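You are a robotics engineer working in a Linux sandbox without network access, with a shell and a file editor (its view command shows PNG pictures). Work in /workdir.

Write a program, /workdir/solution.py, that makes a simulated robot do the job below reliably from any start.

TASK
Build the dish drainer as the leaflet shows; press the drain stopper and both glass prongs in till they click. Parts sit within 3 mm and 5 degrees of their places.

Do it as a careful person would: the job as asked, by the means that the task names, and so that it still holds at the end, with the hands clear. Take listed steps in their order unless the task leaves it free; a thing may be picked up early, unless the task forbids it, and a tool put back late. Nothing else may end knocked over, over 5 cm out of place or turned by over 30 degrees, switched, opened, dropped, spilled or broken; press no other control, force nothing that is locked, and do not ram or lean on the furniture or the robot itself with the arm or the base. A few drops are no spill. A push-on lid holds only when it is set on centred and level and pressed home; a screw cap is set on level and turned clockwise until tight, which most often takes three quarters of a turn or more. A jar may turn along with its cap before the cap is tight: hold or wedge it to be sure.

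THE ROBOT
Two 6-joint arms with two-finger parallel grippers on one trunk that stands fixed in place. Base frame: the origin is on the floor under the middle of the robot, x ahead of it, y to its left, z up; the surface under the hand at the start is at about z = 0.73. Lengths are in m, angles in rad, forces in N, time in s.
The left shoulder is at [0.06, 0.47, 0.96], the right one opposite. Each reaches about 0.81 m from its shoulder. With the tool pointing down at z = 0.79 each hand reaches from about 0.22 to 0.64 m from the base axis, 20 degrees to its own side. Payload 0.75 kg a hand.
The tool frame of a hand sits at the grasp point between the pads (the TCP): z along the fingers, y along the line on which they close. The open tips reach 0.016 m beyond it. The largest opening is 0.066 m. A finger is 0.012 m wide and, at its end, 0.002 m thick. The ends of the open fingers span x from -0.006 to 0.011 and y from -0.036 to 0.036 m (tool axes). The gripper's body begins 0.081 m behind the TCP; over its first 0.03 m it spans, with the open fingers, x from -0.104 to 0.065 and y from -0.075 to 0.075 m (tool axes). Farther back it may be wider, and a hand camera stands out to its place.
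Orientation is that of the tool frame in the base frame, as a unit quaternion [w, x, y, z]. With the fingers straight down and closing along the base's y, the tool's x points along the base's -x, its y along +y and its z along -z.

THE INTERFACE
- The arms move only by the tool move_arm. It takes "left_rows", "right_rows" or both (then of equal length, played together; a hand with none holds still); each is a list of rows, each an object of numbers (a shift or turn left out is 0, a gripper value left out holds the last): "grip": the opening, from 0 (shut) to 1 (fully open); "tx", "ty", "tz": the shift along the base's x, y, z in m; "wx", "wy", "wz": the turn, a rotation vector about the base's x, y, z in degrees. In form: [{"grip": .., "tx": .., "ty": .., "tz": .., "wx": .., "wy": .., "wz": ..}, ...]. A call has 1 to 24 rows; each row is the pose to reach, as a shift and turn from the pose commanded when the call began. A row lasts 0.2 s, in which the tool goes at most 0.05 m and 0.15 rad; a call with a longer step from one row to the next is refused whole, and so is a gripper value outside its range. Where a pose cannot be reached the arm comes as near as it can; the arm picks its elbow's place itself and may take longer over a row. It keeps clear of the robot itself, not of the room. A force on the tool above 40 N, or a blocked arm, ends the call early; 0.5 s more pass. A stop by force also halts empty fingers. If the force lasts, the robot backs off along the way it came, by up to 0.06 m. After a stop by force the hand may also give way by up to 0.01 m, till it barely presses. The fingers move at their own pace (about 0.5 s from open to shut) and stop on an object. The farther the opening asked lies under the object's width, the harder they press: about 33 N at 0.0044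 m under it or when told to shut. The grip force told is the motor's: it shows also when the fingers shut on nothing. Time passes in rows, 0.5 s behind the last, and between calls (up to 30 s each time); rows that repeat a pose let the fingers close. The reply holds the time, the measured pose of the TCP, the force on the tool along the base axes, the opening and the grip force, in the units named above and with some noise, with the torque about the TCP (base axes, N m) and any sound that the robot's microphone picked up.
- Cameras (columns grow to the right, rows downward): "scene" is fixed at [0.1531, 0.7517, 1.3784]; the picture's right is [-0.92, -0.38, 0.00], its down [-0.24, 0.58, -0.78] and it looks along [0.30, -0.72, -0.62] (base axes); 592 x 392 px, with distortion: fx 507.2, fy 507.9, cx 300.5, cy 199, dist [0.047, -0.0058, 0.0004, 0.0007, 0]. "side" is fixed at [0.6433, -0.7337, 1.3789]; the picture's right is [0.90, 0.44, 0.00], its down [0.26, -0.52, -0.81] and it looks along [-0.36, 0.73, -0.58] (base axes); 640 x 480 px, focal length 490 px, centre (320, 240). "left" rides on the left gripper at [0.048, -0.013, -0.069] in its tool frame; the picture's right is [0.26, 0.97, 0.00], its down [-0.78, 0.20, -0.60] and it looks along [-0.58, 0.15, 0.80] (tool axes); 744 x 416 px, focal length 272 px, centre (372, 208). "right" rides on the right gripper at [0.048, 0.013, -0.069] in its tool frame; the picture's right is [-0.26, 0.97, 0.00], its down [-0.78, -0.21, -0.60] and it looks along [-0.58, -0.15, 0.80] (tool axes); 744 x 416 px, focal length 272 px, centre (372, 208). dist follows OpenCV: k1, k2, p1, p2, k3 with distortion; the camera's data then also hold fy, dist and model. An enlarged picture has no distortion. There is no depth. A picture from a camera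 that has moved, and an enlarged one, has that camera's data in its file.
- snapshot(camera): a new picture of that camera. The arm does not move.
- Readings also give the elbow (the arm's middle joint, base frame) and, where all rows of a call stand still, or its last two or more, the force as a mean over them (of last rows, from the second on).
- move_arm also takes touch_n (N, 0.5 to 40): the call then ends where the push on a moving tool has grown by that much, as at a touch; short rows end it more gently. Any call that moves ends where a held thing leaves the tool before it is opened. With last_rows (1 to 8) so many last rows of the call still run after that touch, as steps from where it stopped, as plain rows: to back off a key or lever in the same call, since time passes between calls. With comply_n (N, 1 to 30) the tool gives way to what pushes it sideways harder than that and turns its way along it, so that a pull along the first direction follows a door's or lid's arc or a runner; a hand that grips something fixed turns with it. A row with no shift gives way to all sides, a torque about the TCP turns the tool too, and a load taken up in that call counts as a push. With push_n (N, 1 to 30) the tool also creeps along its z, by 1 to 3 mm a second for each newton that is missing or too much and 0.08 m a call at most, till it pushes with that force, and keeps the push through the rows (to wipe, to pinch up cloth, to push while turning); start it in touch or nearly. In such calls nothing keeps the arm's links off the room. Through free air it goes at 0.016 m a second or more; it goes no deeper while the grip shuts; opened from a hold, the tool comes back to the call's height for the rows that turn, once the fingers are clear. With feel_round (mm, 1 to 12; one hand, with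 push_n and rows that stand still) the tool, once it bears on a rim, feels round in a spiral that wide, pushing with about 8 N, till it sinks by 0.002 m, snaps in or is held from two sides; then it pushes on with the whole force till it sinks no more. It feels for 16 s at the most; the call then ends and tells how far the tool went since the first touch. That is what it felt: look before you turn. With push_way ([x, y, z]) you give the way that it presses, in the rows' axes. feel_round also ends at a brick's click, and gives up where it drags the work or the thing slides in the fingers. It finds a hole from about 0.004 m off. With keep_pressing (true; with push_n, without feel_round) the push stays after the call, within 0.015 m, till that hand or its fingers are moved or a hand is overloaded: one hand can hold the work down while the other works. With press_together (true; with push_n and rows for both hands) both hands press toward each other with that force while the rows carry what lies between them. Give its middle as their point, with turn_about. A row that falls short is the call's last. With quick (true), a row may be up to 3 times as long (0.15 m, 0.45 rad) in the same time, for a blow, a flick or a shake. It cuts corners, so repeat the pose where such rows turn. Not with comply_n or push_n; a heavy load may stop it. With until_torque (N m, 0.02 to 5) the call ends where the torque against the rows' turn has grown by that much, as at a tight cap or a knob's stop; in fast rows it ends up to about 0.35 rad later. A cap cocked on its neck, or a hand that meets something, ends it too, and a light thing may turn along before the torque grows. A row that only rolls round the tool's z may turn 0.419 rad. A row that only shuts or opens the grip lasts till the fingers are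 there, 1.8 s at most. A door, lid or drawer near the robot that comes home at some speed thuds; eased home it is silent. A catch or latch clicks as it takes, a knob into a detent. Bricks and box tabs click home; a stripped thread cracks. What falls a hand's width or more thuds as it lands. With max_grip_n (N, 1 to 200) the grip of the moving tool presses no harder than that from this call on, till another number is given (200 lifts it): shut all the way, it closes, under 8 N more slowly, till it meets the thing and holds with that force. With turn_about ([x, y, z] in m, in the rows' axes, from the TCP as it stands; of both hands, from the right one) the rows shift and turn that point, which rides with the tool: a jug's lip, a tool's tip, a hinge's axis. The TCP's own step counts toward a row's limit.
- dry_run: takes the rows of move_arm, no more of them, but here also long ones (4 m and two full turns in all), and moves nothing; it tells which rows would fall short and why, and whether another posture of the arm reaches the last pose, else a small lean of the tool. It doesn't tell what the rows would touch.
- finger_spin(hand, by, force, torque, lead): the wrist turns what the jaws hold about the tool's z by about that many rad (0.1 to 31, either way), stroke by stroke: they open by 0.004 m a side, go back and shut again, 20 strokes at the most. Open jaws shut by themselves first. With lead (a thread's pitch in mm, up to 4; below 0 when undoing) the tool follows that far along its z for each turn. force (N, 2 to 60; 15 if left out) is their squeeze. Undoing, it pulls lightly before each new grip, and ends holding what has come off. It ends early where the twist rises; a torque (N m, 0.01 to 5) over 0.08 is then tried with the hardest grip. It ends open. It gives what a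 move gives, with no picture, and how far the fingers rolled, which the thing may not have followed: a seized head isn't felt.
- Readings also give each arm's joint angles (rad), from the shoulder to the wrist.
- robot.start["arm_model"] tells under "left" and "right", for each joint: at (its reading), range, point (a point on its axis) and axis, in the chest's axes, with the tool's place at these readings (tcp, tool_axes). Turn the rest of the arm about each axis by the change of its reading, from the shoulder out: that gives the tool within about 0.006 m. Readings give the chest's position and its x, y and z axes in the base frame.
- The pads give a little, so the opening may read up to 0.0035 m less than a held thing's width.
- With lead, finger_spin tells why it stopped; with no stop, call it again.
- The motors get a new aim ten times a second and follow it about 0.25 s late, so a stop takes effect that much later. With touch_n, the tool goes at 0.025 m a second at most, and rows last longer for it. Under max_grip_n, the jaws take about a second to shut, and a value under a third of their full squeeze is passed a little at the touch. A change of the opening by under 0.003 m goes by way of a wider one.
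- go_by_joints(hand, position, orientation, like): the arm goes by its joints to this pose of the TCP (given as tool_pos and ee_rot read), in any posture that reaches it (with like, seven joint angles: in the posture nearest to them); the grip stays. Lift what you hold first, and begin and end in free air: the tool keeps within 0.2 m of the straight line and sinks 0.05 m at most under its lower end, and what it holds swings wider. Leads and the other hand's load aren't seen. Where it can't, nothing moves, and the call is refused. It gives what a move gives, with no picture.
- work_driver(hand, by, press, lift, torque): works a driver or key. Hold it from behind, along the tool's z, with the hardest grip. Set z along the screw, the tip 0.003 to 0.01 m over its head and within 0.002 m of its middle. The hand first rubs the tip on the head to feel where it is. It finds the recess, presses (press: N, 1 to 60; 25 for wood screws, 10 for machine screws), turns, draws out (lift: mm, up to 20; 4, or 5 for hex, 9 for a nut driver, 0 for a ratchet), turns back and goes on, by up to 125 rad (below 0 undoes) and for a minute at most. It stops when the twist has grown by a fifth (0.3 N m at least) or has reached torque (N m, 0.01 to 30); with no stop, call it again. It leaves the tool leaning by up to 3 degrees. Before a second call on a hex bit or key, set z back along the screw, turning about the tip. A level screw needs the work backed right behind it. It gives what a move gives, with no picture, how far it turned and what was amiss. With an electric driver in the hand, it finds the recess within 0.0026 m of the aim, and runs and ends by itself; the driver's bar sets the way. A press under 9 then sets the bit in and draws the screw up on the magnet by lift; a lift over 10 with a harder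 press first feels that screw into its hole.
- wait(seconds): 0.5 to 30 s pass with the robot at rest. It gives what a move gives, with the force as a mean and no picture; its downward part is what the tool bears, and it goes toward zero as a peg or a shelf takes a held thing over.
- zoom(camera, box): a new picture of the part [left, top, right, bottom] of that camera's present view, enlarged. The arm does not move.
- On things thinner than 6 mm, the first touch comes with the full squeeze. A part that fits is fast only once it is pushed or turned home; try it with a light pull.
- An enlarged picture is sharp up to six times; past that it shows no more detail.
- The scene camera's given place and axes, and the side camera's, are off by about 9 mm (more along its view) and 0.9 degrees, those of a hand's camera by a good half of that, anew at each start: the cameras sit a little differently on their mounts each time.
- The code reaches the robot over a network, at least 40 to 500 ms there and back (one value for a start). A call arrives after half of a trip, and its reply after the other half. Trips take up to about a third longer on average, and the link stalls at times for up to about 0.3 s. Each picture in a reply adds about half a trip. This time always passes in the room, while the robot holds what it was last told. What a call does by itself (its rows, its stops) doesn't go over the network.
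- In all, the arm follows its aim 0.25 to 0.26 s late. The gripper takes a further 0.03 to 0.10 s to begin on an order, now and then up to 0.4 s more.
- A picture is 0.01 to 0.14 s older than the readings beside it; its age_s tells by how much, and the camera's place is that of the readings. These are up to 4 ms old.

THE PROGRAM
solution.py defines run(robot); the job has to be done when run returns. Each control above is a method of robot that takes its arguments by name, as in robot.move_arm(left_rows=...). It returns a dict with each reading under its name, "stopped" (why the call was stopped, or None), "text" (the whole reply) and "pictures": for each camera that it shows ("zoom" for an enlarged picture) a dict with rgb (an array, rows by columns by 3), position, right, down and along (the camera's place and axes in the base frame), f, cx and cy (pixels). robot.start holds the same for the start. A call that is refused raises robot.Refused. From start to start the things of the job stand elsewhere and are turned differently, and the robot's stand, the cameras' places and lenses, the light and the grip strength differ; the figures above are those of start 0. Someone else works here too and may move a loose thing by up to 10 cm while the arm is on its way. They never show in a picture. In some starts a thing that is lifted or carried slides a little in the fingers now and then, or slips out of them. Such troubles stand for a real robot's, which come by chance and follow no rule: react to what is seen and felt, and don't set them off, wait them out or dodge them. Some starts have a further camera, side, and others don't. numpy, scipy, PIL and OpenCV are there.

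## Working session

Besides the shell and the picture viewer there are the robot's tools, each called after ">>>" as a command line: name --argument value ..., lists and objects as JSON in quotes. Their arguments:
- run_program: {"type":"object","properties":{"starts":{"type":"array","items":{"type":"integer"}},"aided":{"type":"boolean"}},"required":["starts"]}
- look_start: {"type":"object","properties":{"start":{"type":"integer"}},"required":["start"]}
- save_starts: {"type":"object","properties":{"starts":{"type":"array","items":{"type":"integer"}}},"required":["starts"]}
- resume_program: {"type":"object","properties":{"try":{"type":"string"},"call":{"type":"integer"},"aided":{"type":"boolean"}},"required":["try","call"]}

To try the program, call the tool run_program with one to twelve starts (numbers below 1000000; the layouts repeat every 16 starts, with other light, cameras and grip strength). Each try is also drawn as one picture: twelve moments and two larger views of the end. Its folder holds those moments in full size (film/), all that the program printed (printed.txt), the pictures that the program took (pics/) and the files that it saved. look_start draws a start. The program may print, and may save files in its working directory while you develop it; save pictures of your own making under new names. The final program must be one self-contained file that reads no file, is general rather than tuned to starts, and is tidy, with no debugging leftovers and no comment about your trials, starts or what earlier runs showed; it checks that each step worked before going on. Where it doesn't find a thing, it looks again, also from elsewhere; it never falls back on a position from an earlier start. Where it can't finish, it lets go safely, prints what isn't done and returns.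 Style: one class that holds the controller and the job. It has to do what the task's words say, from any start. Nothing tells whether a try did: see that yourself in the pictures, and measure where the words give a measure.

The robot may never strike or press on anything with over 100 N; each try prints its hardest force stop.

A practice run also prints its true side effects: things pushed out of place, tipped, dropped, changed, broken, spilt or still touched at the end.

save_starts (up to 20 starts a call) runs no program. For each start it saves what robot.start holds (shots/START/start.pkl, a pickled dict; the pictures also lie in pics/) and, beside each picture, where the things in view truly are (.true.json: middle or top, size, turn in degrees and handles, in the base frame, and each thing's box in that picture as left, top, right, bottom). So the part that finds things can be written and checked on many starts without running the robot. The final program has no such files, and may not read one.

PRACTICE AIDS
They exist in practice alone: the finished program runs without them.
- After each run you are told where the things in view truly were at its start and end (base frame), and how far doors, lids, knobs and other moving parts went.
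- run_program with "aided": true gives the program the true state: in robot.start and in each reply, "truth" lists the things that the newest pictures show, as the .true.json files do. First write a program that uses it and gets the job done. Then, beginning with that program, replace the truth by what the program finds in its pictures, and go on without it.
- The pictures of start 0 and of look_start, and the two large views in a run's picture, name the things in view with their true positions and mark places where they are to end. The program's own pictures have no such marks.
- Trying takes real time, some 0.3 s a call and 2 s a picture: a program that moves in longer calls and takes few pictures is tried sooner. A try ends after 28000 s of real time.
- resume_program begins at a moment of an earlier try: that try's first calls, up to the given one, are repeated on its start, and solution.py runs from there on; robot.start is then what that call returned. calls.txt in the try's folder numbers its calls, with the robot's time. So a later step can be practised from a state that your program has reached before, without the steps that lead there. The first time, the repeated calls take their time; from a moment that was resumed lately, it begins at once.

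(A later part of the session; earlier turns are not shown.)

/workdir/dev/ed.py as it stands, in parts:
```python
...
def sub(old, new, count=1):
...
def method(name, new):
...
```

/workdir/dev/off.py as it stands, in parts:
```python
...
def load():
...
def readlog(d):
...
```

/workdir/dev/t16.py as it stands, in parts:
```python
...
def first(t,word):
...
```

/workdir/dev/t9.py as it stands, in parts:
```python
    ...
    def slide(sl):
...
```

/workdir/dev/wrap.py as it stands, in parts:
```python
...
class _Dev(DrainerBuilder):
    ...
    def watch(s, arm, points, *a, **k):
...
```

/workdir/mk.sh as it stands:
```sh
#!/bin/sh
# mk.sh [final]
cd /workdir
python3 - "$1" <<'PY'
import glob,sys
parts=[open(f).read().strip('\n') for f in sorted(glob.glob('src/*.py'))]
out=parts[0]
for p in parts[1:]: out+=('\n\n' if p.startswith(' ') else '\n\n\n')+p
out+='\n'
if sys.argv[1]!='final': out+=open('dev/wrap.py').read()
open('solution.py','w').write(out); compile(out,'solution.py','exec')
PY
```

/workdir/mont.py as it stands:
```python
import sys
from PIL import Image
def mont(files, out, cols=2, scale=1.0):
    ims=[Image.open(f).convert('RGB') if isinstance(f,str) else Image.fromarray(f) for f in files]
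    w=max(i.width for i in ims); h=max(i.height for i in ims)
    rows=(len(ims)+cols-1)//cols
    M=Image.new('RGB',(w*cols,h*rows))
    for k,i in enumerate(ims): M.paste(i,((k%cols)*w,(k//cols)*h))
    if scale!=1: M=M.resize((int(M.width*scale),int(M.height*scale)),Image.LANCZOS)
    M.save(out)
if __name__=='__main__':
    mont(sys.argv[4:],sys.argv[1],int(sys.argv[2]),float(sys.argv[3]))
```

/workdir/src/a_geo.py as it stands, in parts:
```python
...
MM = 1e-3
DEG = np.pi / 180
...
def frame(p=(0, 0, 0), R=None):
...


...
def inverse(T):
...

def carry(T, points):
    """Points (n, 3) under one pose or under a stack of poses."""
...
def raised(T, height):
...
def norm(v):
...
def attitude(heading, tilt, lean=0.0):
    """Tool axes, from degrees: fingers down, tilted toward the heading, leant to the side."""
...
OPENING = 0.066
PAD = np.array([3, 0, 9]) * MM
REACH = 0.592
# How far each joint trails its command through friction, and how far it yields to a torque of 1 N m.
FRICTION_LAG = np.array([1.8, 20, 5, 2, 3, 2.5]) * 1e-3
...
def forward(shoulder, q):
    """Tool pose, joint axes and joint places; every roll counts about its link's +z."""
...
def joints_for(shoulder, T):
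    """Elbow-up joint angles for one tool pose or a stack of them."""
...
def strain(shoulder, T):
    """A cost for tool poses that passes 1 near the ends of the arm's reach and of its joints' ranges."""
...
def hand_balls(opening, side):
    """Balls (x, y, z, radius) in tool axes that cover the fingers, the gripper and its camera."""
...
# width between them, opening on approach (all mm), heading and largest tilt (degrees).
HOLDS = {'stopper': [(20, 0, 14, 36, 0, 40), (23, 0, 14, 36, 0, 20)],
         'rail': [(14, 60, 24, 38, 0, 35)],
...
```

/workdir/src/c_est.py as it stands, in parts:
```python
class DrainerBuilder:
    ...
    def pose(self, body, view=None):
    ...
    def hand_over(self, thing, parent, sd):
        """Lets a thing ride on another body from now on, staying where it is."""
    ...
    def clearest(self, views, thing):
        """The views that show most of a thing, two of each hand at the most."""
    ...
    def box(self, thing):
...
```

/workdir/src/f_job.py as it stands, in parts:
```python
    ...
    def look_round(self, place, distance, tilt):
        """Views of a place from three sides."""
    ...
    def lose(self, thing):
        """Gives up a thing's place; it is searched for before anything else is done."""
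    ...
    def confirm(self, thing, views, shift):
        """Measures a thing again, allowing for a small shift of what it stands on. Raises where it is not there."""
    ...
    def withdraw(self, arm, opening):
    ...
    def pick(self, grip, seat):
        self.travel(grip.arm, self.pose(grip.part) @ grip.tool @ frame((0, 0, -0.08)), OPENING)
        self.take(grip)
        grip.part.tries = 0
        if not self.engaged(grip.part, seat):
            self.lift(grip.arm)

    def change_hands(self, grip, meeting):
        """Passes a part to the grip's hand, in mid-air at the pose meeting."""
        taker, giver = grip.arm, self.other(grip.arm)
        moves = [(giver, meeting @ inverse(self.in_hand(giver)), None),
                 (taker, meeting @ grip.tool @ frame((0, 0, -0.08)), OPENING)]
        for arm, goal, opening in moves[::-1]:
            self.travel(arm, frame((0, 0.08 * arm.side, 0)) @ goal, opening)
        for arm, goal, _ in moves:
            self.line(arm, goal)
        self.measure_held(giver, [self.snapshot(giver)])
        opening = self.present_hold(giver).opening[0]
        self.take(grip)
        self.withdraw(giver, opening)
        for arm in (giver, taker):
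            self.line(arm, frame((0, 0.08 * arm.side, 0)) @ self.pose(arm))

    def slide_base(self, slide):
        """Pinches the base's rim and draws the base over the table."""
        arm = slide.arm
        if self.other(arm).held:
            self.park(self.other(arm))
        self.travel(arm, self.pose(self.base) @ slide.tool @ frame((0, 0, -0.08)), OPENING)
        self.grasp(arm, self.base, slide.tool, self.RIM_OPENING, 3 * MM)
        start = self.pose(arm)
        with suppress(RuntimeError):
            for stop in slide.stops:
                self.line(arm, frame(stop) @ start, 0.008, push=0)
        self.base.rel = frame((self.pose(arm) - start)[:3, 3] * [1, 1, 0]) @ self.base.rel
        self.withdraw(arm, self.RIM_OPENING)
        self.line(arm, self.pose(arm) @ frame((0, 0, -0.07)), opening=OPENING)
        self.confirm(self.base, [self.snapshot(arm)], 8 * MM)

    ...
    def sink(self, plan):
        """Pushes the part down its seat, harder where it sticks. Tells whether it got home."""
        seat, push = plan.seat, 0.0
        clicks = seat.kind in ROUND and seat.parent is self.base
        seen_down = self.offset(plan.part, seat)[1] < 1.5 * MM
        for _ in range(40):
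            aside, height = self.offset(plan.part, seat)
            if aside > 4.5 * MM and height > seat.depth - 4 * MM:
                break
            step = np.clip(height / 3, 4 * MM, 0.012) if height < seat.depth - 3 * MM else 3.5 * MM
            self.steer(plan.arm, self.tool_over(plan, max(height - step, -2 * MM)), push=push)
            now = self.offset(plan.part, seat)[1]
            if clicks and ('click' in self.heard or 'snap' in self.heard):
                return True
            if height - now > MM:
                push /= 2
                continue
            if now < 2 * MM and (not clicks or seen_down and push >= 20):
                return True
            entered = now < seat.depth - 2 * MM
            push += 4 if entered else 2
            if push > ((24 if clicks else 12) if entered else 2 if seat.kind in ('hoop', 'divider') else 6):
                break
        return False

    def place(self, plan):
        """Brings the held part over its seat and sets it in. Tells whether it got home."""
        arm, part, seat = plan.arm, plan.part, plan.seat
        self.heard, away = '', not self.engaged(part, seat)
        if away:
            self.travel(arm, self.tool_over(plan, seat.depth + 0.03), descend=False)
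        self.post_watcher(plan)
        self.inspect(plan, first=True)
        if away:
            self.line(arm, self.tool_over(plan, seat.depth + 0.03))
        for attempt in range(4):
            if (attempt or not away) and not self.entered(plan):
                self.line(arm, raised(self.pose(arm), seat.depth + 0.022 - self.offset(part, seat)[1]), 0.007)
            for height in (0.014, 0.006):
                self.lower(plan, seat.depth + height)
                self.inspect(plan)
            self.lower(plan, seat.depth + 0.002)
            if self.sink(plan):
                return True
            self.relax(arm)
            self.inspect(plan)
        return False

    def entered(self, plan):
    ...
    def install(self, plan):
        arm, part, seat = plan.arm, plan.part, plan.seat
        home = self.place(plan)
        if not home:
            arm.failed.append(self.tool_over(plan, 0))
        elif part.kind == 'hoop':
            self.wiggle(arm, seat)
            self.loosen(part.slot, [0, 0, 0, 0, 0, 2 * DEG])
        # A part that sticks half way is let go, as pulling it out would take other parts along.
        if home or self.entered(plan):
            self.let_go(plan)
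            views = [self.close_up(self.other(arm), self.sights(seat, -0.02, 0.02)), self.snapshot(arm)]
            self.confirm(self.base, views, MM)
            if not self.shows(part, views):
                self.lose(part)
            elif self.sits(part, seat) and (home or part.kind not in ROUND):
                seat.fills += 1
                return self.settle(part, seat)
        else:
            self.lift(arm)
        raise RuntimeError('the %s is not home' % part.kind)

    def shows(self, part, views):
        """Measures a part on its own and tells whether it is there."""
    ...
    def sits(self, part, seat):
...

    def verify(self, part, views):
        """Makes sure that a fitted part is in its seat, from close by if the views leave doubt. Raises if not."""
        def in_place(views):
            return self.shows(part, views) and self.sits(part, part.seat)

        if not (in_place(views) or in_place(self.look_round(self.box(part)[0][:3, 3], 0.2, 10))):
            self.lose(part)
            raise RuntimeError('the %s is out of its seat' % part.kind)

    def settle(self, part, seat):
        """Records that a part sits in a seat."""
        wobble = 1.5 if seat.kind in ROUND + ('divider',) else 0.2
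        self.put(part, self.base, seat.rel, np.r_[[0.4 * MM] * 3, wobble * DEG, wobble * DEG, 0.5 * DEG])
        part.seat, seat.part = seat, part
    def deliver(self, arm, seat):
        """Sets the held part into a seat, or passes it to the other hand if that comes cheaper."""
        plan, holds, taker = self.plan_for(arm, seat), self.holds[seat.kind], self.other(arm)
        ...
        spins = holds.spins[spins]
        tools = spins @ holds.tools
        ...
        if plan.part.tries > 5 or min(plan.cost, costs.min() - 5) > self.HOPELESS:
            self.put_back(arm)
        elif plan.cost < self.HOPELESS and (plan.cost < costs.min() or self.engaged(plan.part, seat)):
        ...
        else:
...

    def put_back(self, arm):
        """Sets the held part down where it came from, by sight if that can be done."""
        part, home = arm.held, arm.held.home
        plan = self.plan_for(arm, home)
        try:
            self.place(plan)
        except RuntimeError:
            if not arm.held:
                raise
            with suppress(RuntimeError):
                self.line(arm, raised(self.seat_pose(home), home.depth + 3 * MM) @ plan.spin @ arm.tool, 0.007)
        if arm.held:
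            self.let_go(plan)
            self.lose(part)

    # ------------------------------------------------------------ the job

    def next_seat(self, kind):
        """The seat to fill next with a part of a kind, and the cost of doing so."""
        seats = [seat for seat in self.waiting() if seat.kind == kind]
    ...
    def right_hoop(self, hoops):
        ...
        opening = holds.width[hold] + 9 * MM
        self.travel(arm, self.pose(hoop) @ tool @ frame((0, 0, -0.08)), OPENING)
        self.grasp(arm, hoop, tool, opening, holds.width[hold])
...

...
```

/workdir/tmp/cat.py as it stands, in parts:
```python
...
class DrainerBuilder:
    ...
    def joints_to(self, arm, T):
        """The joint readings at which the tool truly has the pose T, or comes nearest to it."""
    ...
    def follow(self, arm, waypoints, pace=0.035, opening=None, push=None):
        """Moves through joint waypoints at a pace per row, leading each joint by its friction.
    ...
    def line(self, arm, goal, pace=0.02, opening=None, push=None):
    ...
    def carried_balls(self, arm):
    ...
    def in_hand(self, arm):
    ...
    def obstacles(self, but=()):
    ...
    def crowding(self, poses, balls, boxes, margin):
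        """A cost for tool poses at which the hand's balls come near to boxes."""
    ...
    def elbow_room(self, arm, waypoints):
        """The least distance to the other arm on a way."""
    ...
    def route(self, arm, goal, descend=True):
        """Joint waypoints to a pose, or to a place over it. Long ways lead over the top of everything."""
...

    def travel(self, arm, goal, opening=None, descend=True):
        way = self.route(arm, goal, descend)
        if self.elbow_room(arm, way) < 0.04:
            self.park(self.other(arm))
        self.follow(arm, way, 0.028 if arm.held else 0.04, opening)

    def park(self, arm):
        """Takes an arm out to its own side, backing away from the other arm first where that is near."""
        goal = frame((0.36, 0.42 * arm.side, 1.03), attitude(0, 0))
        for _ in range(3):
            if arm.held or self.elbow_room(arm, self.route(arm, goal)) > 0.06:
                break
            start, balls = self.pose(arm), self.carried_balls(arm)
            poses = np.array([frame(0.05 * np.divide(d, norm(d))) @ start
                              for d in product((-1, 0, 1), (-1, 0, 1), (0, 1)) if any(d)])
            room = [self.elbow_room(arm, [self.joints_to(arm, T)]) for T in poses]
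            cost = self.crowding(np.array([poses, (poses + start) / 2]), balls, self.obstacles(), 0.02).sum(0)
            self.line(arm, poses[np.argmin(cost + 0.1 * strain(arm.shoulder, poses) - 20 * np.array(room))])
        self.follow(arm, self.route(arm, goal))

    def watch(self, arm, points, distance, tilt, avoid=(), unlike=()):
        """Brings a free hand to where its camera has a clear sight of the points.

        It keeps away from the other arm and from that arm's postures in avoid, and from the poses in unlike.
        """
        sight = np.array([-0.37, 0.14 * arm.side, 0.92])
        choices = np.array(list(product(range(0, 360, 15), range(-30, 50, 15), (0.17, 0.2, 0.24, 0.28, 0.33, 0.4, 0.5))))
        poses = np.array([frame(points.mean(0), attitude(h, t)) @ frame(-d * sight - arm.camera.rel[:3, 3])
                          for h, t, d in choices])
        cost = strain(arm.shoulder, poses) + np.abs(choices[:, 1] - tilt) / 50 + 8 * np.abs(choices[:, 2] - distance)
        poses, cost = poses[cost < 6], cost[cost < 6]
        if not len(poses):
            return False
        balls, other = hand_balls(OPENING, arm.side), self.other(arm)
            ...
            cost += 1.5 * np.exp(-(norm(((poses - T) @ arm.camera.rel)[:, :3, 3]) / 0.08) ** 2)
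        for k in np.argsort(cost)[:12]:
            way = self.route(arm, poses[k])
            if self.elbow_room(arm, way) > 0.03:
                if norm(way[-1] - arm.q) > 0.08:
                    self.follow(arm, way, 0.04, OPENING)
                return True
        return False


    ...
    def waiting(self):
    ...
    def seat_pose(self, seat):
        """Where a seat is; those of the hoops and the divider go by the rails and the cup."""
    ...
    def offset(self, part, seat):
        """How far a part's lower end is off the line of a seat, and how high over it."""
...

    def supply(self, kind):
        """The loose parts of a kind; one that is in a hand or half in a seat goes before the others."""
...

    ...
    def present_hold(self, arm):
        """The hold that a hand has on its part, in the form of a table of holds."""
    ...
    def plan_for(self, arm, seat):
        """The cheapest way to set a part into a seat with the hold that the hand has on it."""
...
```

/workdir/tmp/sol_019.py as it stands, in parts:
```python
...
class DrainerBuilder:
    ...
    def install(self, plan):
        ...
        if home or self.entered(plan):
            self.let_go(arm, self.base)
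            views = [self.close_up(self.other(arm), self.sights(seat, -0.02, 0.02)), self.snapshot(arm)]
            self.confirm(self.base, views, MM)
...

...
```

```bash
cd /workdir; sed -n 435,512p runs/025_start38/log.txt | grep -v END| cut -c1-150; grep -n "slip\|hoop" runs/025_start38/log.txt | grep "PLACE\|END" | head -12 | cut -c1-140; cd dev; python3 t18.py 025 2>&1 | tail -12 | cut -c1-250
```

```text
544 690s REVIEW
545 693s   watch right True cam-target [23 -106 248]
548 700s   watch right True cam-target [54 -9 271]
550 702s   watch left True cam-target [-199 3 257]
551 702s   confirm base True [0.3 -0.4 -0.0][-0.0 0.0 -0.0] bah:0.82/137 bah:0.81/193 baf:0.78/143 hoh:0.67/197 hoh:0.62/176 hof:0.67/159 hoh:0.62/161
551 702s TOPS [-0.3 -0.7 -6.1 -0.1 0.1] [-0.1 -1.0] [0.2 0.5 0.5 0.4 0.8]
551 702s STRAIGHT
553 705s   confirm hoop True [-0.0 -0.3 -0.0][-0.0 0.0 0.0] baf:0.80/68 hof:0.73/165 hof:0.64/171 hof:0.71/140 hof:0.78/161 hof:0.73/191 dif:0.84/48 r
555 707s   confirm hoop True [0.1 0.2 0.1][0.0 -0.0 -0.1] baf:0.81/76 hof:0.74/138 hof:0.68/163 hof:0.79/134 hof:0.83/136 hof:0.82/126 dif:0.85/20 raf
556 708s     steer [-0.1 0.7 -1.2][0.1 0.1 -0.3] push None F [-9 18 -0]
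558 711s     steer [-0.3 0.7 -0.6][0.2 -0.0 0.0] push None F [-7 16 3]
560 713s   grip 0.0000 0.0109
561 714s     steer [0.5 0.3 -0.3][-0.2 -0.0 0.0] push 0 F [-8 20 2]
564 720s     steer [0.9 -0.4 -0.2][0.4 -0.2 -1.0] push 0 F [-3 5 4]
564 720s   WIGGLE [0.9 -0.6 -0.1][0.4 -0.2 2.0] 0.4 0.0112
566 722s   grip 0.0210 0.021
567 724s REVIEW
567 724s   watch right False cam-target [56 -8 270]
567 724s   watch right False cam-target [56 -8 270]
568 724s   watch right False cam-target [56 -8 270]
568 724s   watch right False cam-target [56 -8 270]
569 724s   watch left False cam-target [-85 32 149]
569 724s   watch right False cam-target [56 -8 270]
570 724s   confirm base True [-0.3 -0.3 0.0][0.0 -0.0 -0.1] bah:0.70/193 bah:0.73/188 bah:0.72/189 hoh:0.62/176 hoh:0.64/177 hoh:0.63/177 hoh:0.55/192
570 724s UNSEEN stopper
570 724s   watch right False cam-target [133 101 296]
570 724s   watch right False cam-target [133 101 296]
571 724s   watch right False cam-target [133 101 296]
571 724s   watch right False cam-target [133 101 296]
572 724s   watch left False cam-target [-8 140 174]
572 724s   watch right False cam-target [133 101 296]
573 724s UNSEEN stopper
573 724s FAILED the stopper is out of its seat
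573 724s   watch right False cam-target [133 101 296]
573 724s   watch right False cam-target [133 101 296]
574 724s   watch right False cam-target [133 101 296]
574 724s   watch right False cam-target [133 101 296]
575 724s   watch left False cam-target [-8 140 174]
575 724s   watch right False cam-target [133 101 296]
576 724s find stopper False bah:0.72/189 bah:0.72/186 hoh:0.64/175 hoh:0.62/177 hoh:0.64/177 hoh:0.58/193 hoh:0.58/193 hoh:0.59/193 hoh:0.53/190 hoh:0
590 754s find stopper True [0.279 -0.127 0.753] 75 table err [-0.8 -0.5 -13.8] tilt 159.4/0
591 761s   watch right True cam-target [-76 22 186]
593 765s   watch right True cam-target [-52 -77 222]
595 768s   watch left True cam-target [-166 199 203]
596 768s find stopper True [0.281 -0.130 0.741] -91 base err [0.5 1.5 0.4] tilt 0.2/0
596 768s PICK stopper R25/0 real 1194
600 781s   confirm stopper True [0.1 1.4 0.1][-0.0 0.0 0.1] bah:0.74/155 hoh:0.68/112 prh:0.86/230 prh:0.83/109 dih:0.88/51 rah:0.80/78 rah:0.85/59 st
602 783s   confirm stopper True [-0.2 0.3 -0.0][-0.0 -0.0 -0.1] bah:0.79/143 hoh:0.48/85 prh:0.88/238 prh:0.84/26 dih:0.88/22 rah:0.82/92 rah:0.79/76 
603 785s     steer [-1.0 -0.9 -1.4][0.2 0.2 -0.1] push None F [-1 -1 5]
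605 787s     steer [0.0 -1.0 0.6][-0.1 -0.0 0.3] push None F [0 0 5]
607 789s   grip 0.0000 0.0126
608 789s   held  sth:0.72/167 inhand [-0.2 0.2 0.9][-0.3 0.4 0.1] err [0.3 -0.6 -0.6] tilt 0.3/0
608 789s PLACE stopper right [110 -74 10]
609 794s   !! None pop []
609 794s   watch left True cam-target [24 260 191]
611 794s   confirm base True [-1.1 -1.8 -0.1][0.0 -0.0 0.2] baf:0.75/103 bah:0.81/129 hof:0.69/179 hof:0.74/195 hof:0.74/174 hof:0.71/142 prf:0.75/87 
611 794s   held [0.6 0.4 0.0][0.5 -0.1 -0.6] sth:0.73/183 stf:0.59/57 inhand [0.2 0.0 -0.1][-0.0 0.4 0.0] err [0.9 -0.4 0.1] tilt 0.2/0
613 794s   confirm base True [0.0 0.9 0.0][-0.0 -0.0 0.1] bao:0.74/148 bah:0.75/128 hoo:0.53/177 hoo:0.59/219 pro:0.88/41 prh:0.81/193 pro:0.88/88 prh
613 794s   held [0.3 0.3 0.2][0.5 -0.1 -0.6] sth:0.73/183 sto:0.73/113 inhand [0.1 0.0 -0.2][-0.0 -0.0 -0.1] err [0.7 -0.7 0.3] tilt 0.2/0
615 794s   confirm base True [-0.2 0.1 0.0][-0.0 0.0 -0.0] bao:0.76/152 bah:0.76/124 hoo:0.52/178 hoo:0.62/223 pro:0.84/42 prh:0.82/193 pro:0.87/90 pr
615 794s   held [0.3 0.4 0.2][0.6 0.1 -0.5] sth:0.72/182 sto:0.71/113 inhand [0.1 0.0 -0.0][-0.0 0.3 -0.0] err [0.8 -0.6 0.4] tilt 0.4/0
616 797s     steer [0.2 0.5 0.0][0.6 0.1 -0.4] push 0.0 F [-2 -6 11]
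617 798s     steer [0.2 0.5 0.0][0.6 -0.1 -0.4] push 4.0 F [-3 -7 17]
618 799s     steer [0.3 0.3 -0.1][0.4 -0.2 0.2] push 8.0 F [-0 0 24]
619 800s     steer [0.4 0.6 -0.9][0.8 -0.4 0.0] push 12.0 F [2 6 31]
620 802s     steer [0.4 0.5 -1.2][0.7 -0.4 0.3] push 16.0 F [2 11 38]
131:175 254s PLACE hoop left [-110 0 8]
159:209 297s END hoop True hoo:0.65/290 hof:0.82/171 [2.5 -0.3] err [-1.1 1.5 -0.3] tilt 0.3/0
167:220 311s PLACE hoop left [-78 0 8]
194:252 345s END hoop True hoo:0.66/266 hof:0.81/161 [2.3 -0.2] err [-1.3 0.7 -0.2] tilt 0.7/0
202:263 359s PLACE hoop left [-46 0 8]
232:298 397s END hoop True hoo:0.67/265 hof:0.77/169 [2.5 -0.2] err [-0.2 0.8 -0.2] tilt 1.4/3
240:309 411s PLACE hoop left [-14 0 8]
268:342 446s END hoop True hoo:0.63/262 hof:0.72/145 [1.7 -0.3] err [-0.5 1.4 -0.3] tilt 1.0/0
276:353 461s PLACE hoop left [18 0 8]
303:386 500s END hoop True hoo:0.64/265 hof:0.70/155 [1.1 -0.3] err [0.5 0.2 -0.2] tilt 0.3/0
443:551 702s END hoop True hoh:0.78/156 hoh:0.37/49 hof:0.62/128 [1.0 0.1] err [-1.1 0.9 -0.1] tilt 0.3/0
444:551 702s END hoop True hoh:0.63/165 hoh:0.65/194 hof:0.63/186 [0.3 -0.4] err [-1.0 0.8 -0.5] tilt 0.5/0
025_start32 rails -0.5 [-0.5 -0.5  0.5 -0.5 -0.5]  2 00 002 0002 00040 00000
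025_start33 rails -0.6 [-0.6 -0.6 -0.6  0.6 -0.4]  0 00 001 0002 00040 00020 00030 00020
025_start34 rails -0.5 [-0.5 -0.5 -0.5 -0.5 -0.5]  0 02 002 0020 00302 00402 00403 00400 00000
025_start35 rails -1.5 [ 0.5  0.5 -0.5  0.5 -0.5]  1 00 000 0000 00000
025_start36 rails -0.9 [ 0.1  0.3  0.4 -0.2 -0.1]  4 42 402 4002 40000 00000
025_start37 rails -1.0 [-0.  0.  0. -0.  0.]  1 00 000 0001 00002 00000
025_start38 rails -1.0 [-3.  1. -3. -3. -3.]  0 00 003 0040 00400 04000 34444 40444
025_start39 rails -1.0 [ 0. -0.  0.  0.  1.]  2 00 000 0001 00002 00001
025_start40 rails -1.5 [0.5 0.5 0.5 0.5 0.5]  0 02 002 0000 00000
025_start41 rails -0.5 [-0.5 -0.5 -0.5 -0.5 -0.5]  2 00 000 0000 00000
0 44 0.38 | 1 1 1.0 | 2 1 0.63 | 3 0  | 4 4 2.99 | 5 0  | -0.9058110122832929 0.3643601392855075
```

```bash
cd /workdir; grep -c "pop" runs/0[12]*_start*/log.txt | grep -v ":0"; grep -c "watch.*False" runs/02*_start*/log.txt | grep -v ":0"; sed -n 588,640p runs/025_start38/log.txt | cut -c1-150
```

```text
runs/025_start38/log.txt:2
runs/020_start20/log.txt:2
runs/024_start5/log.txt:1
runs/025_start38/log.txt:19
686 873s PICK stopper R20/0 real 1393
689 885s   confirm stopper True [-2.2 -1.0 -0.1][0.1 -0.0 -0.4] sth:0.79/202
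691 887s   confirm stopper True [-0.6 0.3 0.0][-0.1 0.0 0.4] sth:0.83/205
692 888s     steer [0.1 -0.0 1.1][0.2 -0.1 0.2] push None F [0 3 4]
694 891s     steer [-0.5 -0.3 -0.2][-0.0 0.2 -0.1] push None F [-4 -8 5]
696 893s   !! None pop []
696 893s   grip 0.0000 0.0126
698 895s   held  sth:0.61/189 inhand [-0.3 0.1 -0.0][0.1 0.3 0.0] err [-3.3 -34.7 -0.4] tilt 0.4/0
698 895s PLACE stopper right [110 -74 10]
700 904s   watch left True cam-target [-44 254 191]
702 904s   confirm base False [-6.0 -3.7 -729.8][-0.0 -0.0 0.9] baf:0.25/110 bah:0.16/176 hof:0.65/185 hoh:0.76/87 hof:0.74/191 hof:0.66/186 hof:0.52/
702 904s FAILED the base is not where it was
703 907s   watch left True cam-target [-95 174 258]
705 910s   watch left True cam-target [106 166 249]
708 917s   watch left True cam-target [61 28 316]
709 917s find base True [0.345 -0.053 0.730] -88 table 
710 917s   held  sth:0.61/189 inhand [-0.1 -0.0 0.2][0.0 0.1 0.1] err [2.2 -1.5 -0.9] tilt 0.5/0
710 917s PLACE stopper right [110 -74 10]
713 932s   watch left True cam-target [-53 305 254]
715 932s   confirm base True [0.3 -0.3 -0.0][-0.0 0.0 -0.5] baf:0.73/112 bah:0.67/169 hof:0.69/182 hoh:0.75/98 hof:0.65/183 hof:0.68/185 hof:0.68/177 
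715 932s   held [-0.3 1.8 149.9][0.6 -0.5 0.8] sth:0.64/190 stf:0.59/73 inhand [0.2 0.0 -0.7][0.1 -0.3 0.0] err [0.2 -1.1 -0.6] tilt 0.8/1
717 936s     steer [-1.0 -0.8 26.3][0.3 -0.1 -0.3] push None F [0 3 5]
718 937s     steer [-0.2 -1.8 23.0][0.0 0.3 0.0] push None F [-6 -9 5]
719 938s     steer [0.5 -0.1 20.7][-0.1 -0.2 0.0] push None F [-4 -11 3]
721 938s   confirm base True [0.0 1.0 0.1][-0.0 0.0 -0.1] bao:0.67/213 bah:0.74/173 hoo:0.59/95 hoo:0.00/30 hoo:0.30/180 hoh:0.40/32 pro:0.63/77 prh:0
721 938s   held [1.6 -0.3 20.9][-0.1 -0.1 -0.1] sth:0.63/189 sto:0.69/133 inhand [0.1 -0.0 -0.2][0.1 0.0 -0.0] err [0.0 -0.8 0.4] tilt 0.1/0
722 940s     steer [0.8 0.5 16.7][-0.1 -0.1 -0.2] push None F [-3 -6 4]
723 941s     steer [-0.4 0.7 14.2][-0.4 0.4 0.3] push None F [-4 -6 4]
725 941s   confirm base True [-0.0 0.1 0.0][-0.0 0.0 -0.0] bao:0.69/192 bah:0.69/137 hoo:0.59/97 hoo:0.00/35 hoo:0.33/176 hoh:0.41/27 pro:0.66/70 prh:
725 941s   held [-0.3 0.7 14.3][-0.3 0.4 0.3] sth:0.64/190 sto:0.68/132 inhand [0.1 0.0 -0.1][-0.1 0.1 0.0] err [0.1 0.2 0.9] tilt 0.5/1
726 943s     steer [1.2 0.6 12.0][-0.2 -0.2 -0.0] push None F [-1 -3 4]
727 944s     steer [0.3 1.3 9.4][-0.0 0.1 -0.1] push None F [-1 -1 5]
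728 945s     steer [-0.2 -0.5 7.6][-0.6 0.4 0.1] push None F [-1 -5 4]
729 946s     steer [-0.3 -0.3 4.9][-0.5 0.4 0.0] push 0.0 F [-3 -5 8]
730 947s     steer [-0.5 -0.0 2.0][-0.5 0.4 0.0] push 0.0 F [-1 -3 6]
731 948s   !! None snap []
731 948s     steer [-0.1 0.0 0.4][-0.4 0.2 -0.2] push 0.0 F [-3 -4 11]
733 950s   grip 0.0360 0.0357
736 953s   confirm base True [-0.5 0.3 -0.0][-0.0 -0.0 0.1] bao:0.68/183 bah:0.72/153 hoo:0.59/104 hoo:0.00/52 hoo:0.32/185 hoh:0.64/124 pro:0.82/78 p
736 953s END stopper True sto:0.80/204 sth:0.83/211 [0.3 0.2] err [0.8 -0.9 -0.3] tilt 0.3/0
736 953s REVIEW
737 956s   watch right True cam-target [27 47 264]
741 969s   watch right True cam-target [28 -123 309]
743 972s   watch left True cam-target [-256 23 187]
744 972s   confirm base True [0.4 -2.4 -0.0][-0.0 -0.0 -0.1] cuh:0.09/186 cuf:0.07/56 cuf:0.30/56 cuh:0.41/220 cuh:0.27/148 stf:0.79/107 sth:0.74/109 
744 972s END stopper True sth:0.76/107 sth:0.73/109 stf:0.79/108 [0.4 0.6] err [0.5 -0.6 0.2] tilt 1.4/0
744 972s END rail True rah:0.79/172 rah:0.70/176 raf:0.79/272 [0.8 0.7] err [-0.4 0.1 0.6] tilt 0.5/0
744 972s END rail True rah:0.76/224 rah:0.77/245 raf:0.80/214 [1.2 0.7] err [-0.1 0.8 0.6] tilt 2.3/0
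744 972s END hoop True hoh:0.10/100 hoh:0.73/190 hof:0.48/139 [0.9 0.6] err [-0.7 0.5 0.4] tilt 2.6/4
744 972s END hoop True hoh:0.64/178 hoh:0.62/184 hof:0.68/197 [1.6 0.9] err [-0.6 0.6 0.8] tilt 0.2/0
744 972s END hoop True hoh:0.65/174 hoh:0.72/185 hof:0.71/178 [0.4 -0.2] err [-0.5 0.4 -0.4] tilt 3.4/4
744 972s END hoop True hoh:0.68/180 hoh:0.72/192 hof:0.71/157 [1.8 0.1] err [0.1 -0.4 -0.1] tilt 4.2/4
744 972s END hoop True hoh:0.67/188 hoh:0.67/200 hof:0.66/186 [2.0 -0.2] err [-0.0 -0.5 -0.3] tilt 4.1/4
```

```bash
cd /workdir; grep -n -B8 -A4 "!! stopped" runs/025_start34/log.txt | cut -c1-170; grep -n -B7 -A7 "missed" runs/025_start36/log.txt | cut -c1-150; grep -n "watch.*False" -B2 -A2 runs/020_start20/log.txt | cut -c1-120
```

```text
102-140 269s   held [-16.5 -10.9 125.0][-0.7 1.0 -0.3] rah:0.72/308 raf:0.77/268 inhand [0.1 0.1 -0.4][0.1 0.2 -0.1] err [-0.9 -0.1 -0.1] tilt 1.2/3
103-142 274s     steer [-0.4 -1.7 35.3][-0.1 -0.2 -0.1] push None F [-23 -21 2]
104-143 276s     steer [-1.4 -0.6 30.4][-0.1 0.0 0.1] push None F [-28 -23 1]
105-144 277s     steer [0.1 1.8 27.9][0.3 -0.2 -0.1] push None F [-28 -22 2]
106-145 279s     steer [1.3 1.3 27.7][0.3 -0.3 -0.1] push None F [12 10 2]
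107-146 280s     steer [-0.1 -1.1 27.1][-0.4 0.1 -0.1] push None F [-27 -24 1]
108-148 280s   confirm base True [-0.0 0.5 0.0][0.0 0.0 0.1] bao:0.75/133 bah:0.87/60 rao:0.88/332 rah:0.86/84
109-148 280s   held [0.1 -1.9 27.2][-0.4 1.2 -0.1] rah:0.79/352 rao:0.81/343 inhand [0.2 0.5 -0.4][-0.9 0.0 0.3] err [-0.3 -0.2 0.2] tilt 1.3/2
110:149 284s   !! stopped in row 3 (right hand): the force on the tool passed its limit at 40 N (the readings are from after the stop); the commanded pose is now the meas
111-149 284s FAILED stopped in row 3 (right hand): the force on the tool passed its limit at 40 N (the readings are from after the stop); the commanded pose is now the me
112-150 284s   held  rah:0.81/348 inhand [0.2 0.1 -0.2][-0.1 0.2 0.0] err [-0.4 -0.6 1.1] tilt 0.7/1
113-150 284s PLACE rail right [-46 55 8]
114-152 289s   watch left True cam-target [-232 25 97]
--
583-690 1213s END hoop True hoh:0.72/185 hoh:0.65/184 hof:0.70/164 [1.4 0.3] err [0.3 0.8 0.3] tilt 0.4/0
584-690 1213s END hoop True hoh:0.70/193 hoh:0.69/171 hof:0.74/182 [1.3 0.0] err [-0.7 0.7 0.0] tilt 0.4/0
585-690 1213s END hoop True hoh:0.70/192 hoh:0.71/157 hof:0.68/180 [0.1 0.1] err [-0.1 0.4 0.1] tilt 0.5/0
586-690 1213s END cup True cuh:0.80/205 cuh:0.74/116 cuf:0.69/18 [1.1 -0.3] err [-0.2 -0.1 -0.3] tilt 0.6/0
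587-690 1213s END divider True dih:0.68/58 dih:0.83/37 dif:0.88/15 [1.3 0.4] err [-0.4 0.2 -0.4] tilt 0.9/0
588-690 1213s END prong True prh:0.82/84 prh:0.80/112 prf:0.83/80 [0.9 0.3] err [-1.3 0.9 0.5] tilt 0.6/0
589-690 1213s END prong True prh:0.75/114 prf:0.89/52 [0.9 -0.1] err [-1.6 0.7 0.2] tilt 0.8/0
590-690 1213s TOPS [-0.4 -0.2 -0.1 -0.1 0.2] [0.1 -1.1] [0.6 0.6 1.2 0.4 0.7]
591:694 1224s   !! stopped in row 12 (left hand): the force on the tool passed its limit at 40 N (the readings are from after the stop) (hand on the other arm); the comma
592-697 1232s FINISHED real 1638 cpu 69
9-12 12s PICK stopper R30/0 real 31
10-14 22s   confirm stopper True [1.6 0.7 -0.2][-0.0 0.0 -0.4] sth:0.74/205
11-16 24s   confirm stopper True [-0.0 -0.3 -0.0][-0.0 0.0 -0.1] sth:0.74/214
12-17 25s     steer [0.2 0.7 0.1][-0.0 -0.1 -0.1] push None F [-21 -5 4]
13-19 27s     steer [0.4 0.2 -0.9][-0.2 -0.1 -0.0] push None F [-23 -5 5]
14-21 30s   grip 0.0000 0.023
15-23 32s   grip 0.0360 0.036
16:24 34s FAILED the fingers missed the stopper
17-25 36s   watch right True cam-target [-196 -9 269]
18-27 39s   watch right True cam-target [-138 -148 260]
19-30 45s   watch left True cam-target [-181 424 187]
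20-31 45s find stopper True [0.704 -0.333 0.730] 35 table err [3.5 -0.9 0.5] tilt 0.0/0
21-32 50s   watch right True cam-target [-119 -36 159]
22-34 55s   watch right True cam-target [4 -29 163]
23-35 55s   watch left True cam-target [-180 429 184]
623-692 752s   watch left True cam-target [24 105 255]
624-694 757s   watch left True cam-target [-86 -35 217]
625:695 757s   watch right False cam-target [-265 -20 181]
626:695 757s   watch left False cam-target [-86 -35 217]
627-696 757s   confirm base True [0.8 0.0 -0.0][0.0 0.0 0.3] baf:0.76/198 baf:0.73/204 baf:0.72/199 hof:0.70/202 hof:0.6
628-696 757s   OVER top -4.9 err [0.9 0.8 -0.1] tilt 3.0/3
```

```bash
cd /workdir/dev; cat sm.sh; ./sm.sh 025 32 33 34 35 36 37 39 40 41 | cut -c1-900
```

```text
#!/bin/sh
# sm.sh run start...
r=$1; shift
for s in "$@"; do echo "== $s: $(grep -E "PICK|FAILED|SLIDE|STUCK|FINISHED|PASS|STRAIGHT|Error|!! [^N]|reach" /workdir/runs/${r}_start$s/log.txt | sed 's/^\([0-9]*\) [0-9]*s */\1 /; s/ real [0-9]*$//; s/PICK \(.\)[a-z]* /\1/; s/ at \[.*//; s/\(STUCK [^]]*\]\).*/\1/' | cut -c1-60 | tr '\n' '|')"; done
== 32: 12 sR10/0|50 rL5/0|88 SLIDE L [-22 8]|104 rL35/0|145 SLIDE L [-80 13]|162 hL0/0|206 hL0/0|249 hL0/0|292 hL10/0|338 hL20/0|380 cR0/0|419 dR10/0|467 pR15/0|505 pR15/0|547 STRAIGHT|576 FINISHED real 1079 cpu 60|
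== 33: 12 sR10/0|47 rL5/0|89 SLIDE L [-14 46]|106 rL30/0|150 SLIDE L [-86 -27]|167 hL0/0|211 hL5/0|253 hL5/0|294 hL10/0|341 hL20/0|386 cR20/0|424 dR35/0|473 pR15/0|511 pR20/0|558 STRAIGHT|581 STRAIGHT|603 STRAIGHT|628 FINISHED real 1364 cpu 64|
== 34: 12 sR0/0|50 rL20/0|57 FAILED the rail is not where it was|64 rL20/0|106 rR10/0|117 SLIDE L [-105 -78]|149 !! stopped in row 3 (right hand): the force on the tool |149 FAILED stopped in row 3 (right hand): the force on the t|176 SLIDE L [-13 67]|194 hL5/0|240 hL15/0|282 hL25/0|326 hL35/19|356 STUCK [2.3 -2.2 21.3]|390 hL45/19|401 PASS hoop R30/19|455 cR5/0|492 dR5/0|544 pR5/0|584 pR5/0|626 STRAIGHT|647 STRAIGHT|668 STRAIGHT|694 !! stopped in row 12 (left hand): the force on the tool |697 FINISHED real 1638 cpu 69|
== 35: 12 sR20/0|50 rL0/0|92 rL30/0|132 SLIDE L [-97 -7]|149 hL0/0|191 hL0/0|235 hL0/0|279 hL0/0|326 hL5/0|368 cR40/0|406 dR45/0|454 pR20/0|490 pR30/0|543 FINISHED real 1001 cpu 57|
== 36: 12 sR30/0|24 FAILED the fingers missed the stopper|36 sR30/0|75 rL5/0|88 !! stopped in row 9 (left hand): the held thing left the |88 FAILED the rail slipped out of the fingers|100 rL5/0|134 STUCK [1.1 -0.8 16.0]|161 SLIDE L [-68 9]|177 rL5/0|223 SLIDE L [-42 -5]|242 hL0/0|286 hL0/0|332 hL0/0|380 hL5/0|423 hL15/0|466 cR25/0|502 dR40/0|549 pR10/0|590 pR20/0|638 STRAIGHT|664 FINISHED real 1269 cpu 74|
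== 37: 12 sR5/0|47 rR0/0|87 rR30/0|127 SLIDE L [-101 99]|143 hL0/0|186 hL0/0|228 hL0/0|270 hL0/0|314 hL10/0|357 cR5/0|397 dR0/0|445 STUCK [0.9 -1.3 2.8]|458 pR0/0|497 pR0/0|544 STRAIGHT|570 FINISHED real 1232 cpu 60|
== 39: 12 sR0/0|51 rL20/0|58 FAILED the rail is not where it was|64 rL35/0|74 FAILED the rail slipped out of the fingers|87 rL35/0|130 rR25/0|170 SLIDE L [-101 82]|187 hL0/0|230 hL0/0|272 hL5/0|316 hL15/0|360 hL20/0|408 cR5/0|448 dR0/0|495 pR0/0|534 pR0/0|577 STRAIGHT|604 FINISHED real 1250 cpu 71|
== 40: 12 sR5/0|48 rL5/0|87 rL30/0|124 SLIDE L [-86 52]|141 hL0/0|186 hL0/0|231 hL0/0|276 hL5/0|319 hL15/0|363 cR0/0|402 dR10/0|450 pR0/0|489 pR5/0|535 FINISHED real 998 cpu 57|
== 41: 12 sR0/0|50 rL20/0|88 SLIDE R [-65 2]|105 rL30/0|145 SLIDE R [-44 21]|162 hL0/0|207 hL10/0|250 hL20/0|296 hL25/19|343 hL45/19|386 cR5/0|424 dR0/0|472 pR0/0|509 pR0/0|553 FINISHED real 1064 cpu 59|
```

```bash
cd /workdir; sed -n 556,582p runs/025_start34/log.txt | grep -v "END\|steer" | cut -c1-120; cd dev; cat > t53.py <<'E'
"least modelled room between the arms over a run"
from off import *
m=load()
for d in sys.argv[1:]:
    L=[x for x in readlog(d) if x[0]!='view']; st=L[0][3]; out=[]
    sh={n:np.add(st['arm_model'][n]['point'][1],st['chest position']) for n in ('left','right')}
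    for name,n,k,r in L:
        if name!='move_arm': continue
        B=[]
        for a,side in (('left',1),('right',-1)):
            w,*xyz=r[a+'_ee_rot']; T=m.frame(r[a+'_tool_pos'],m.Rotation.from_quat([*xyz,w]).as_matrix()); q=m.joints_for(sh[a],T); pl=m.forward(sh[a],q)[2]
            h=m.hand_balls(r[a+'_grip_width'],side); B.append(np.vstack([np.c_[m.carry(T,h[:,:3]),h[:,3]],np.c_[np.linspace(pl[2],pl[3],7),np.full(7,.045)]]))
        D=m.norm(B[0][:,None,:3]-B[1][:,:3])-B[0][:,3:]-B[1][:,3]
        if D.min()<0.04: out.append('%d:%.0f'%(n,D.min()*1e3))
    print(d,len(out),*out[:60])
E
python3 t53.py 025_start3{2,3,4,5,6,7,8,9} 025_start4{0,1} | cut -c1-500
```

```text
668 1172s TOPS [-0.1 -0.3 5.6 -0.0 -0.0] [0.2 -0.9] [0.5 0.3 0.5 0.4 1.3]
668 1172s STRAIGHT
670 1177s   confirm hoop True [-0.2 -0.6 -0.0][0.0 0.0 -0.1] bah:0.62/127 hoh:0.73/188 hoh:0.70/153 hoh:0.75/162 hoh:0.7
672 1180s   confirm hoop True [-0.2 0.1 0.0][0.0 0.0 0.0] bah:0.59/69 hoh:0.78/112 hoh:0.74/143 hoh:0.74/129 hoh:0.84/14
677 1188s   grip 0.0000 0.0109
681 1197s   WIGGLE [0.6 -0.2 -0.2][0.5 0.1 2.3] 0.2 0.0112
683 1200s   grip 0.0210 0.021
684 1202s REVIEW
685 1206s   watch right True cam-target [-38 -93 256]
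687 1210s   watch right True cam-target [-122 -16 311]
689 1213s   watch left True cam-target [-312 -51 126]
690 1213s   confirm base True [0.3 0.4 -0.1][0.0 0.0 -0.1] bah:0.76/163 bah:0.70/140 baf:0.82/146 hoh:0.68/193 hoh:0.69/
025_start32 0
025_start33 0
025_start34 22 116:33 411:36 412:24 413:20 414:20 415:21 416:21 417:21 671:25 673:22 674:18 675:17 676:17 677:17 678:11 679:10 680:13 681:13 682:13 683:13 684:27 694:-3
025_start35 0
025_start36 6 171:38 172:22 173:22 174:22 175:16 176:8
025_start37 0
025_start38 12 556:39 557:38 558:36 559:36 560:36 561:29 562:26 563:29 564:28 565:28 566:28 567:21
025_start39 0
025_start40 0
025_start41 0
```

```bash
cd /workdir/dev; cat > e4.py <<'E'
from ed import *
method('travel','''
    def travel(self, arm, goal, opening=None, descend=True):
        if self.elbow_room(arm, self.route(arm, goal, descend)) < 0.04:
            self.park(self.other(arm))
        self.follow(arm, self.route(arm, goal, descend), 0.028 if arm.held else 0.04, opening)

    def approach(self, arm, *poses):
        """Brings the open hand to just short of the first of some poses, with the other arm clear of them all."""
        if self.elbow_room(arm, [self.joints_to(arm, T) for T in poses]) < 0.05:
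            self.park(self.other(arm))
        self.travel(arm, poses[0] @ STANDOFF, OPENING)

    def way_out(self, arm):
        return self.route(arm, frame((0.36, 0.42 * arm.side, 1.03), attitude(0, 0)))

    def back_away(self, arm):
        """Takes a short step away from the other arm."""
        start, balls = self.pose(arm), self.carried_balls(arm)
        poses = np.array([frame(0.05 * np.divide(d, norm(d))) @ start
                          for d in product((-1, 0, 1), (-1, 0, 1), (0, 1)) if any(d)])
        room = [self.elbow_room(arm, [self.joints_to(arm, T)]) for T in poses]
        cost = self.crowding(np.array([poses, (poses + start) / 2]), balls, self.obstacles(), 0.02).sum(0)
        self.line(arm, poses[np.argmin(cost + 0.1 * strain(arm.shoulder, poses) - 20 * np.array(room))])
''')
method('park','''
    def park(self, arm):
        """Takes an arm out to its own side. Where the arms hem each other in, the freer one goes first."""
        def room(arm):
            return self.elbow_room(arm, self.way_out(arm))

        other = self.other(arm)
        if room(arm) < 0.06 and not other.held and (arm.held or room(other) > room(arm)):
            self.park(other)
        for _ in range(5):
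            if arm.held or room(arm) > 0.06:
                break
            self.back_away(arm)
        if room(arm) < 0.015:
            raise RuntimeError('the arms are in the way of each other')
        self.follow(arm, self.way_out(arm))

    def go_to_any(self, arm, poses):
        """Takes the open hand to the first of some poses that it can get to past the other arm, if there is one."""
        for T in poses:
            way = self.route(arm, T)
            if self.elbow_room(arm, way) > 0.03:
                if norm(way[-1] - arm.q) > 0.08:
                    self.follow(arm, way, 0.04, OPENING)
                return True
        return False
''')
sub('''        for k in np.argsort(cost)[:12]:
            way = self.route(arm, poses[k])
            if self.elbow_room(arm, way) > 0.03:
                if norm(way[-1] - arm.q) > 0.08:
                    self.follow(arm, way, 0.04, OPENING)
                return True
        return False
''','''        best = poses[np.argsort(cost)[:12]]
        if self.go_to_any(arm, best):
            return True
        self.park(arm)
        return self.go_to_any(arm, best)
''')
sub("REACH = 0.592\n","STANDOFF = frame((0, 0, -0.08))\nREACH = 0.592\n")
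sub("self.travel(grip.arm, self.pose(grip.part) @ grip.tool @ frame((0, 0, -0.08)), OPENING)","self.approach(grip.arm, self.pose(grip.part) @ grip.tool)")
sub('''        moves = [(giver, meeting @ inverse(self.in_hand(giver)), None),
                 (taker, meeting @ grip.tool @ frame((0, 0, -0.08)), OPENING)]''','''        moves = [(giver, meeting @ inverse(self.in_hand(giver)), None),
                 (taker, meeting @ grip.tool @ STANDOFF, OPENING)]''')
sub("self.travel(arm, self.pose(self.base) @ slide.tool @ frame((0, 0, -0.08)), OPENING)",
    "self.approach(arm, *(frame(stop) @ self.pose(self.base) @ slide.tool for stop in [(0, 0, 0), *slide.stops]))")
sub("self.travel(arm, self.pose(hoop) @ tool @ frame((0, 0, -0.08)), OPENING)","self.approach(arm, self.pose(hoop) @ tool)")
sub("'stopper': [(20, 0, 14, 36, 0, 40), (23, 0, 14, 36, 0, 20)],","'stopper': [(20.5, 0, 14, 36, 0, 15), (22, 0, 14, 36, 0, 40)],")
sub("seen_down and push >= 20","seen_down and push >= 12")
method('verify','''
    def verify(self, part, views):
        """Makes sure that a fitted part is in its seat, from close by if the views leave doubt. Raises if not."""
        if self.shows(part, views) and self.sits(part, part.seat):
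            return
        views = self.look_round(self.box(part)[0][:3, 3], 0.2, 10)
        if not self.clearest(views, part):
            raise RuntimeError('the %s is hidden from view' % part.kind)
        self.confirm(self.base, views, MM)
        if not (self.shows(part, views) and self.sits(part, part.seat)):
            self.lose(part)
            raise RuntimeError('the %s is out of its seat' % part.kind)
''')
method('entered','')
sub('''    def supply(self, kind):''','''    def entered(self, part, seat):
        aside, height = self.offset(part, seat)
        return aside < 4.5 * MM and height < seat.depth - 4 * MM

    def supply(self, kind):''')
sub("self.entered(plan)","self.entered(part, seat)",2)
method('put_back','''
    def put_back(self, arm):
        """Sets the held part down where it came from, by sight if that can be done. One that is in a seat stays."""
        part, home = arm.held, arm.held.home
        for seat in self.waiting():
            if seat.kind == part.kind and self.entered(part, seat):
                return self.let_go(arm, self.base)
        plan = self.plan_for(arm, home)
        try:
            self.place(plan)
        except RuntimeError:
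            if not arm.held:
                raise
            with suppress(RuntimeError):
                self.line(arm, raised(self.seat_pose(home), home.depth + 3 * MM) @ plan.spin @ arm.tool, 0.007)
        if arm.held:
            self.let_go(arm, home.parent)
            self.lose(part)
''')
method('let_go','''
    def let_go(self, arm, bearer):
        opening = self.present_hold(arm).opening[0]
        self.hand_over(arm.held, bearer, [0.7 * MM] * 3 + [DEG] * 3)
        arm.held = None
        self.withdraw(arm, opening)
''')
sub("            self.let_go(plan)\n            views","            self.let_go(arm, self.base)\n            views")
E
python3 e4.py; cd ..; ./mk.sh final; python3 dev/chk.py; grep -v "steer\|watch\|END\|held\|confirm" runs/025_start38/log.txt | sed -n 118,140p | cut -c1-150
```

```text
lines 1992 long [682, 780, 984, 986, 1272, 1282, 1285, 1390, 1476, 1486, 1571, 1586, 1720]
744 972s UNSEEN divider dih:0.00/43 dih:0.04/54 dif:0.03/40
751 989s UNSEEN divider dih:0.25/87 dih:0.00/63 dif:0.03/43
751 989s FAILED the divider is out of its seat
758 1004s find divider False prh:0.78/114 prf:0.61/165 prh:0.81/107 prh:0.77/120 prf:0.81/102 rah:0.77/173 rah:0.82/116 raf:0.81/216 rah:0.77/190 rah:
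771 1023s find divider False hof:0.71/108 hoh:0.77/154 hof:0.62/58 prh:0.77/64 prh:0.75/72 prf:0.82/12 prh:0.77/76 raf:0.75/86 rah:0.68/73 raf:0.78/16
783 1041s find divider True [0.434 -0.367 0.740] 96 divider rack 
790 1059s find divider False dih:0.10/135 dih:0.08/131 dif:0.06/74 dih:0.09/137 dih:0.12/105 dif:0.08/73 bah:0.35/108 bah:0.88/19 baf:0.73/53 hof:0.05
796 1075s find divider False dih:0.09/76 dih:0.19/66 bah:0.54/116 baf:0.74/53 hoh:0.65/100 hoh:0.42/22 hoh:0.38/48 hoh:0.75/168 prh:0.82/116 prf:0.73/
808 1092s find divider False hoh:0.61/72 hof:0.71/102 hoh:0.73/159 hof:0.56/52 prh:0.75/58 prh:0.73/74 prf:0.75/28 prh:0.78/74 raf:0.74/90 rah:0.74/10
820 1111s find divider True [0.435 -0.371 0.740] 95 divider rack 
826 1126s find divider False dih:0.07/135 dih:0.07/112 dif:0.07/74 dih:0.09/125 dih:0.13/122 dif:0.08/75 bah:0.34/110 bah:0.89/17 baf:0.74/54 prf:0.76
832 1142s find divider False dif:0.10/80 dih:0.15/84 dih:0.17/67 bah:0.55/115 baf:0.76/45 hoh:0.64/82 hoh:0.41/20 hoh:0.41/36 hoh:0.71/143 prh:0.82/11
844 1160s find divider False hof:0.71/101 hoh:0.74/158 hof:0.60/55 prh:0.75/58 prh:0.73/71 prf:0.84/24 prh:0.78/74 raf:0.76/90 rah:0.74/104 raf:0.77/1
856 1180s find divider True [0.435 -0.371 0.739] 95 divider rack 
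863 1199s find divider False dih:0.09/136 dih:0.06/111 dif:0.07/75 dih:0.07/131 dih:0.13/120 dif:0.08/75 bah:0.35/110 bah:0.88/17 baf:0.76/48 prf:0.76
869 1215s find divider False dih:0.10/74 dih:0.13/66 dif:0.11/79 dih:0.07/96 dih:0.14/68 bah:0.53/111 baf:0.77/42 hoh:0.66/99 hoh:0.49/21 hoh:0.45/42 
881 1233s find divider False hof:0.71/107 hoh:0.74/159 hof:0.59/54 prh:0.76/57 prh:0.72/70 prf:0.72/23 prh:0.78/75 raf:0.75/92 rah:0.74/110 raf:0.78/1
893 1252s find divider True [0.434 -0.366 0.740] 95 divider rack 
899 1269s find divider False dih:0.10/135 dih:0.08/130 dif:0.06/73 dih:0.09/131 dih:0.13/136 dif:0.08/74 bah:0.35/106 bah:0.83/16 baf:0.76/54 prf:0.73
905 1283s find divider False hoh:0.79/120 hoh:0.67/87 prh:0.82/116 prh:0.84/89 prf:0.73/181 prh:0.81/94 prh:0.79/74 prf:0.78/161 rah:0.69/92 rah:0.80/
917 1302s find divider False hof:0.70/99 hoh:0.77/153 hof:0.61/57 prh:0.76/58 prh:0.74/69 prf:0.74/24 prh:0.78/76 raf:0.76/89 rah:0.70/82 raf:0.78/160
929 1322s find divider True [0.435 -0.368 0.740] 95 divider rack 
935 1338s find divider False dih:0.13/119 dih:0.11/114 dif:0.06/73 dih:0.16/121 dih:0.15/117 dif:0.06/72 bah:0.29/100 bah:0.89/17 baf:0.75/53 prf:0.78
```

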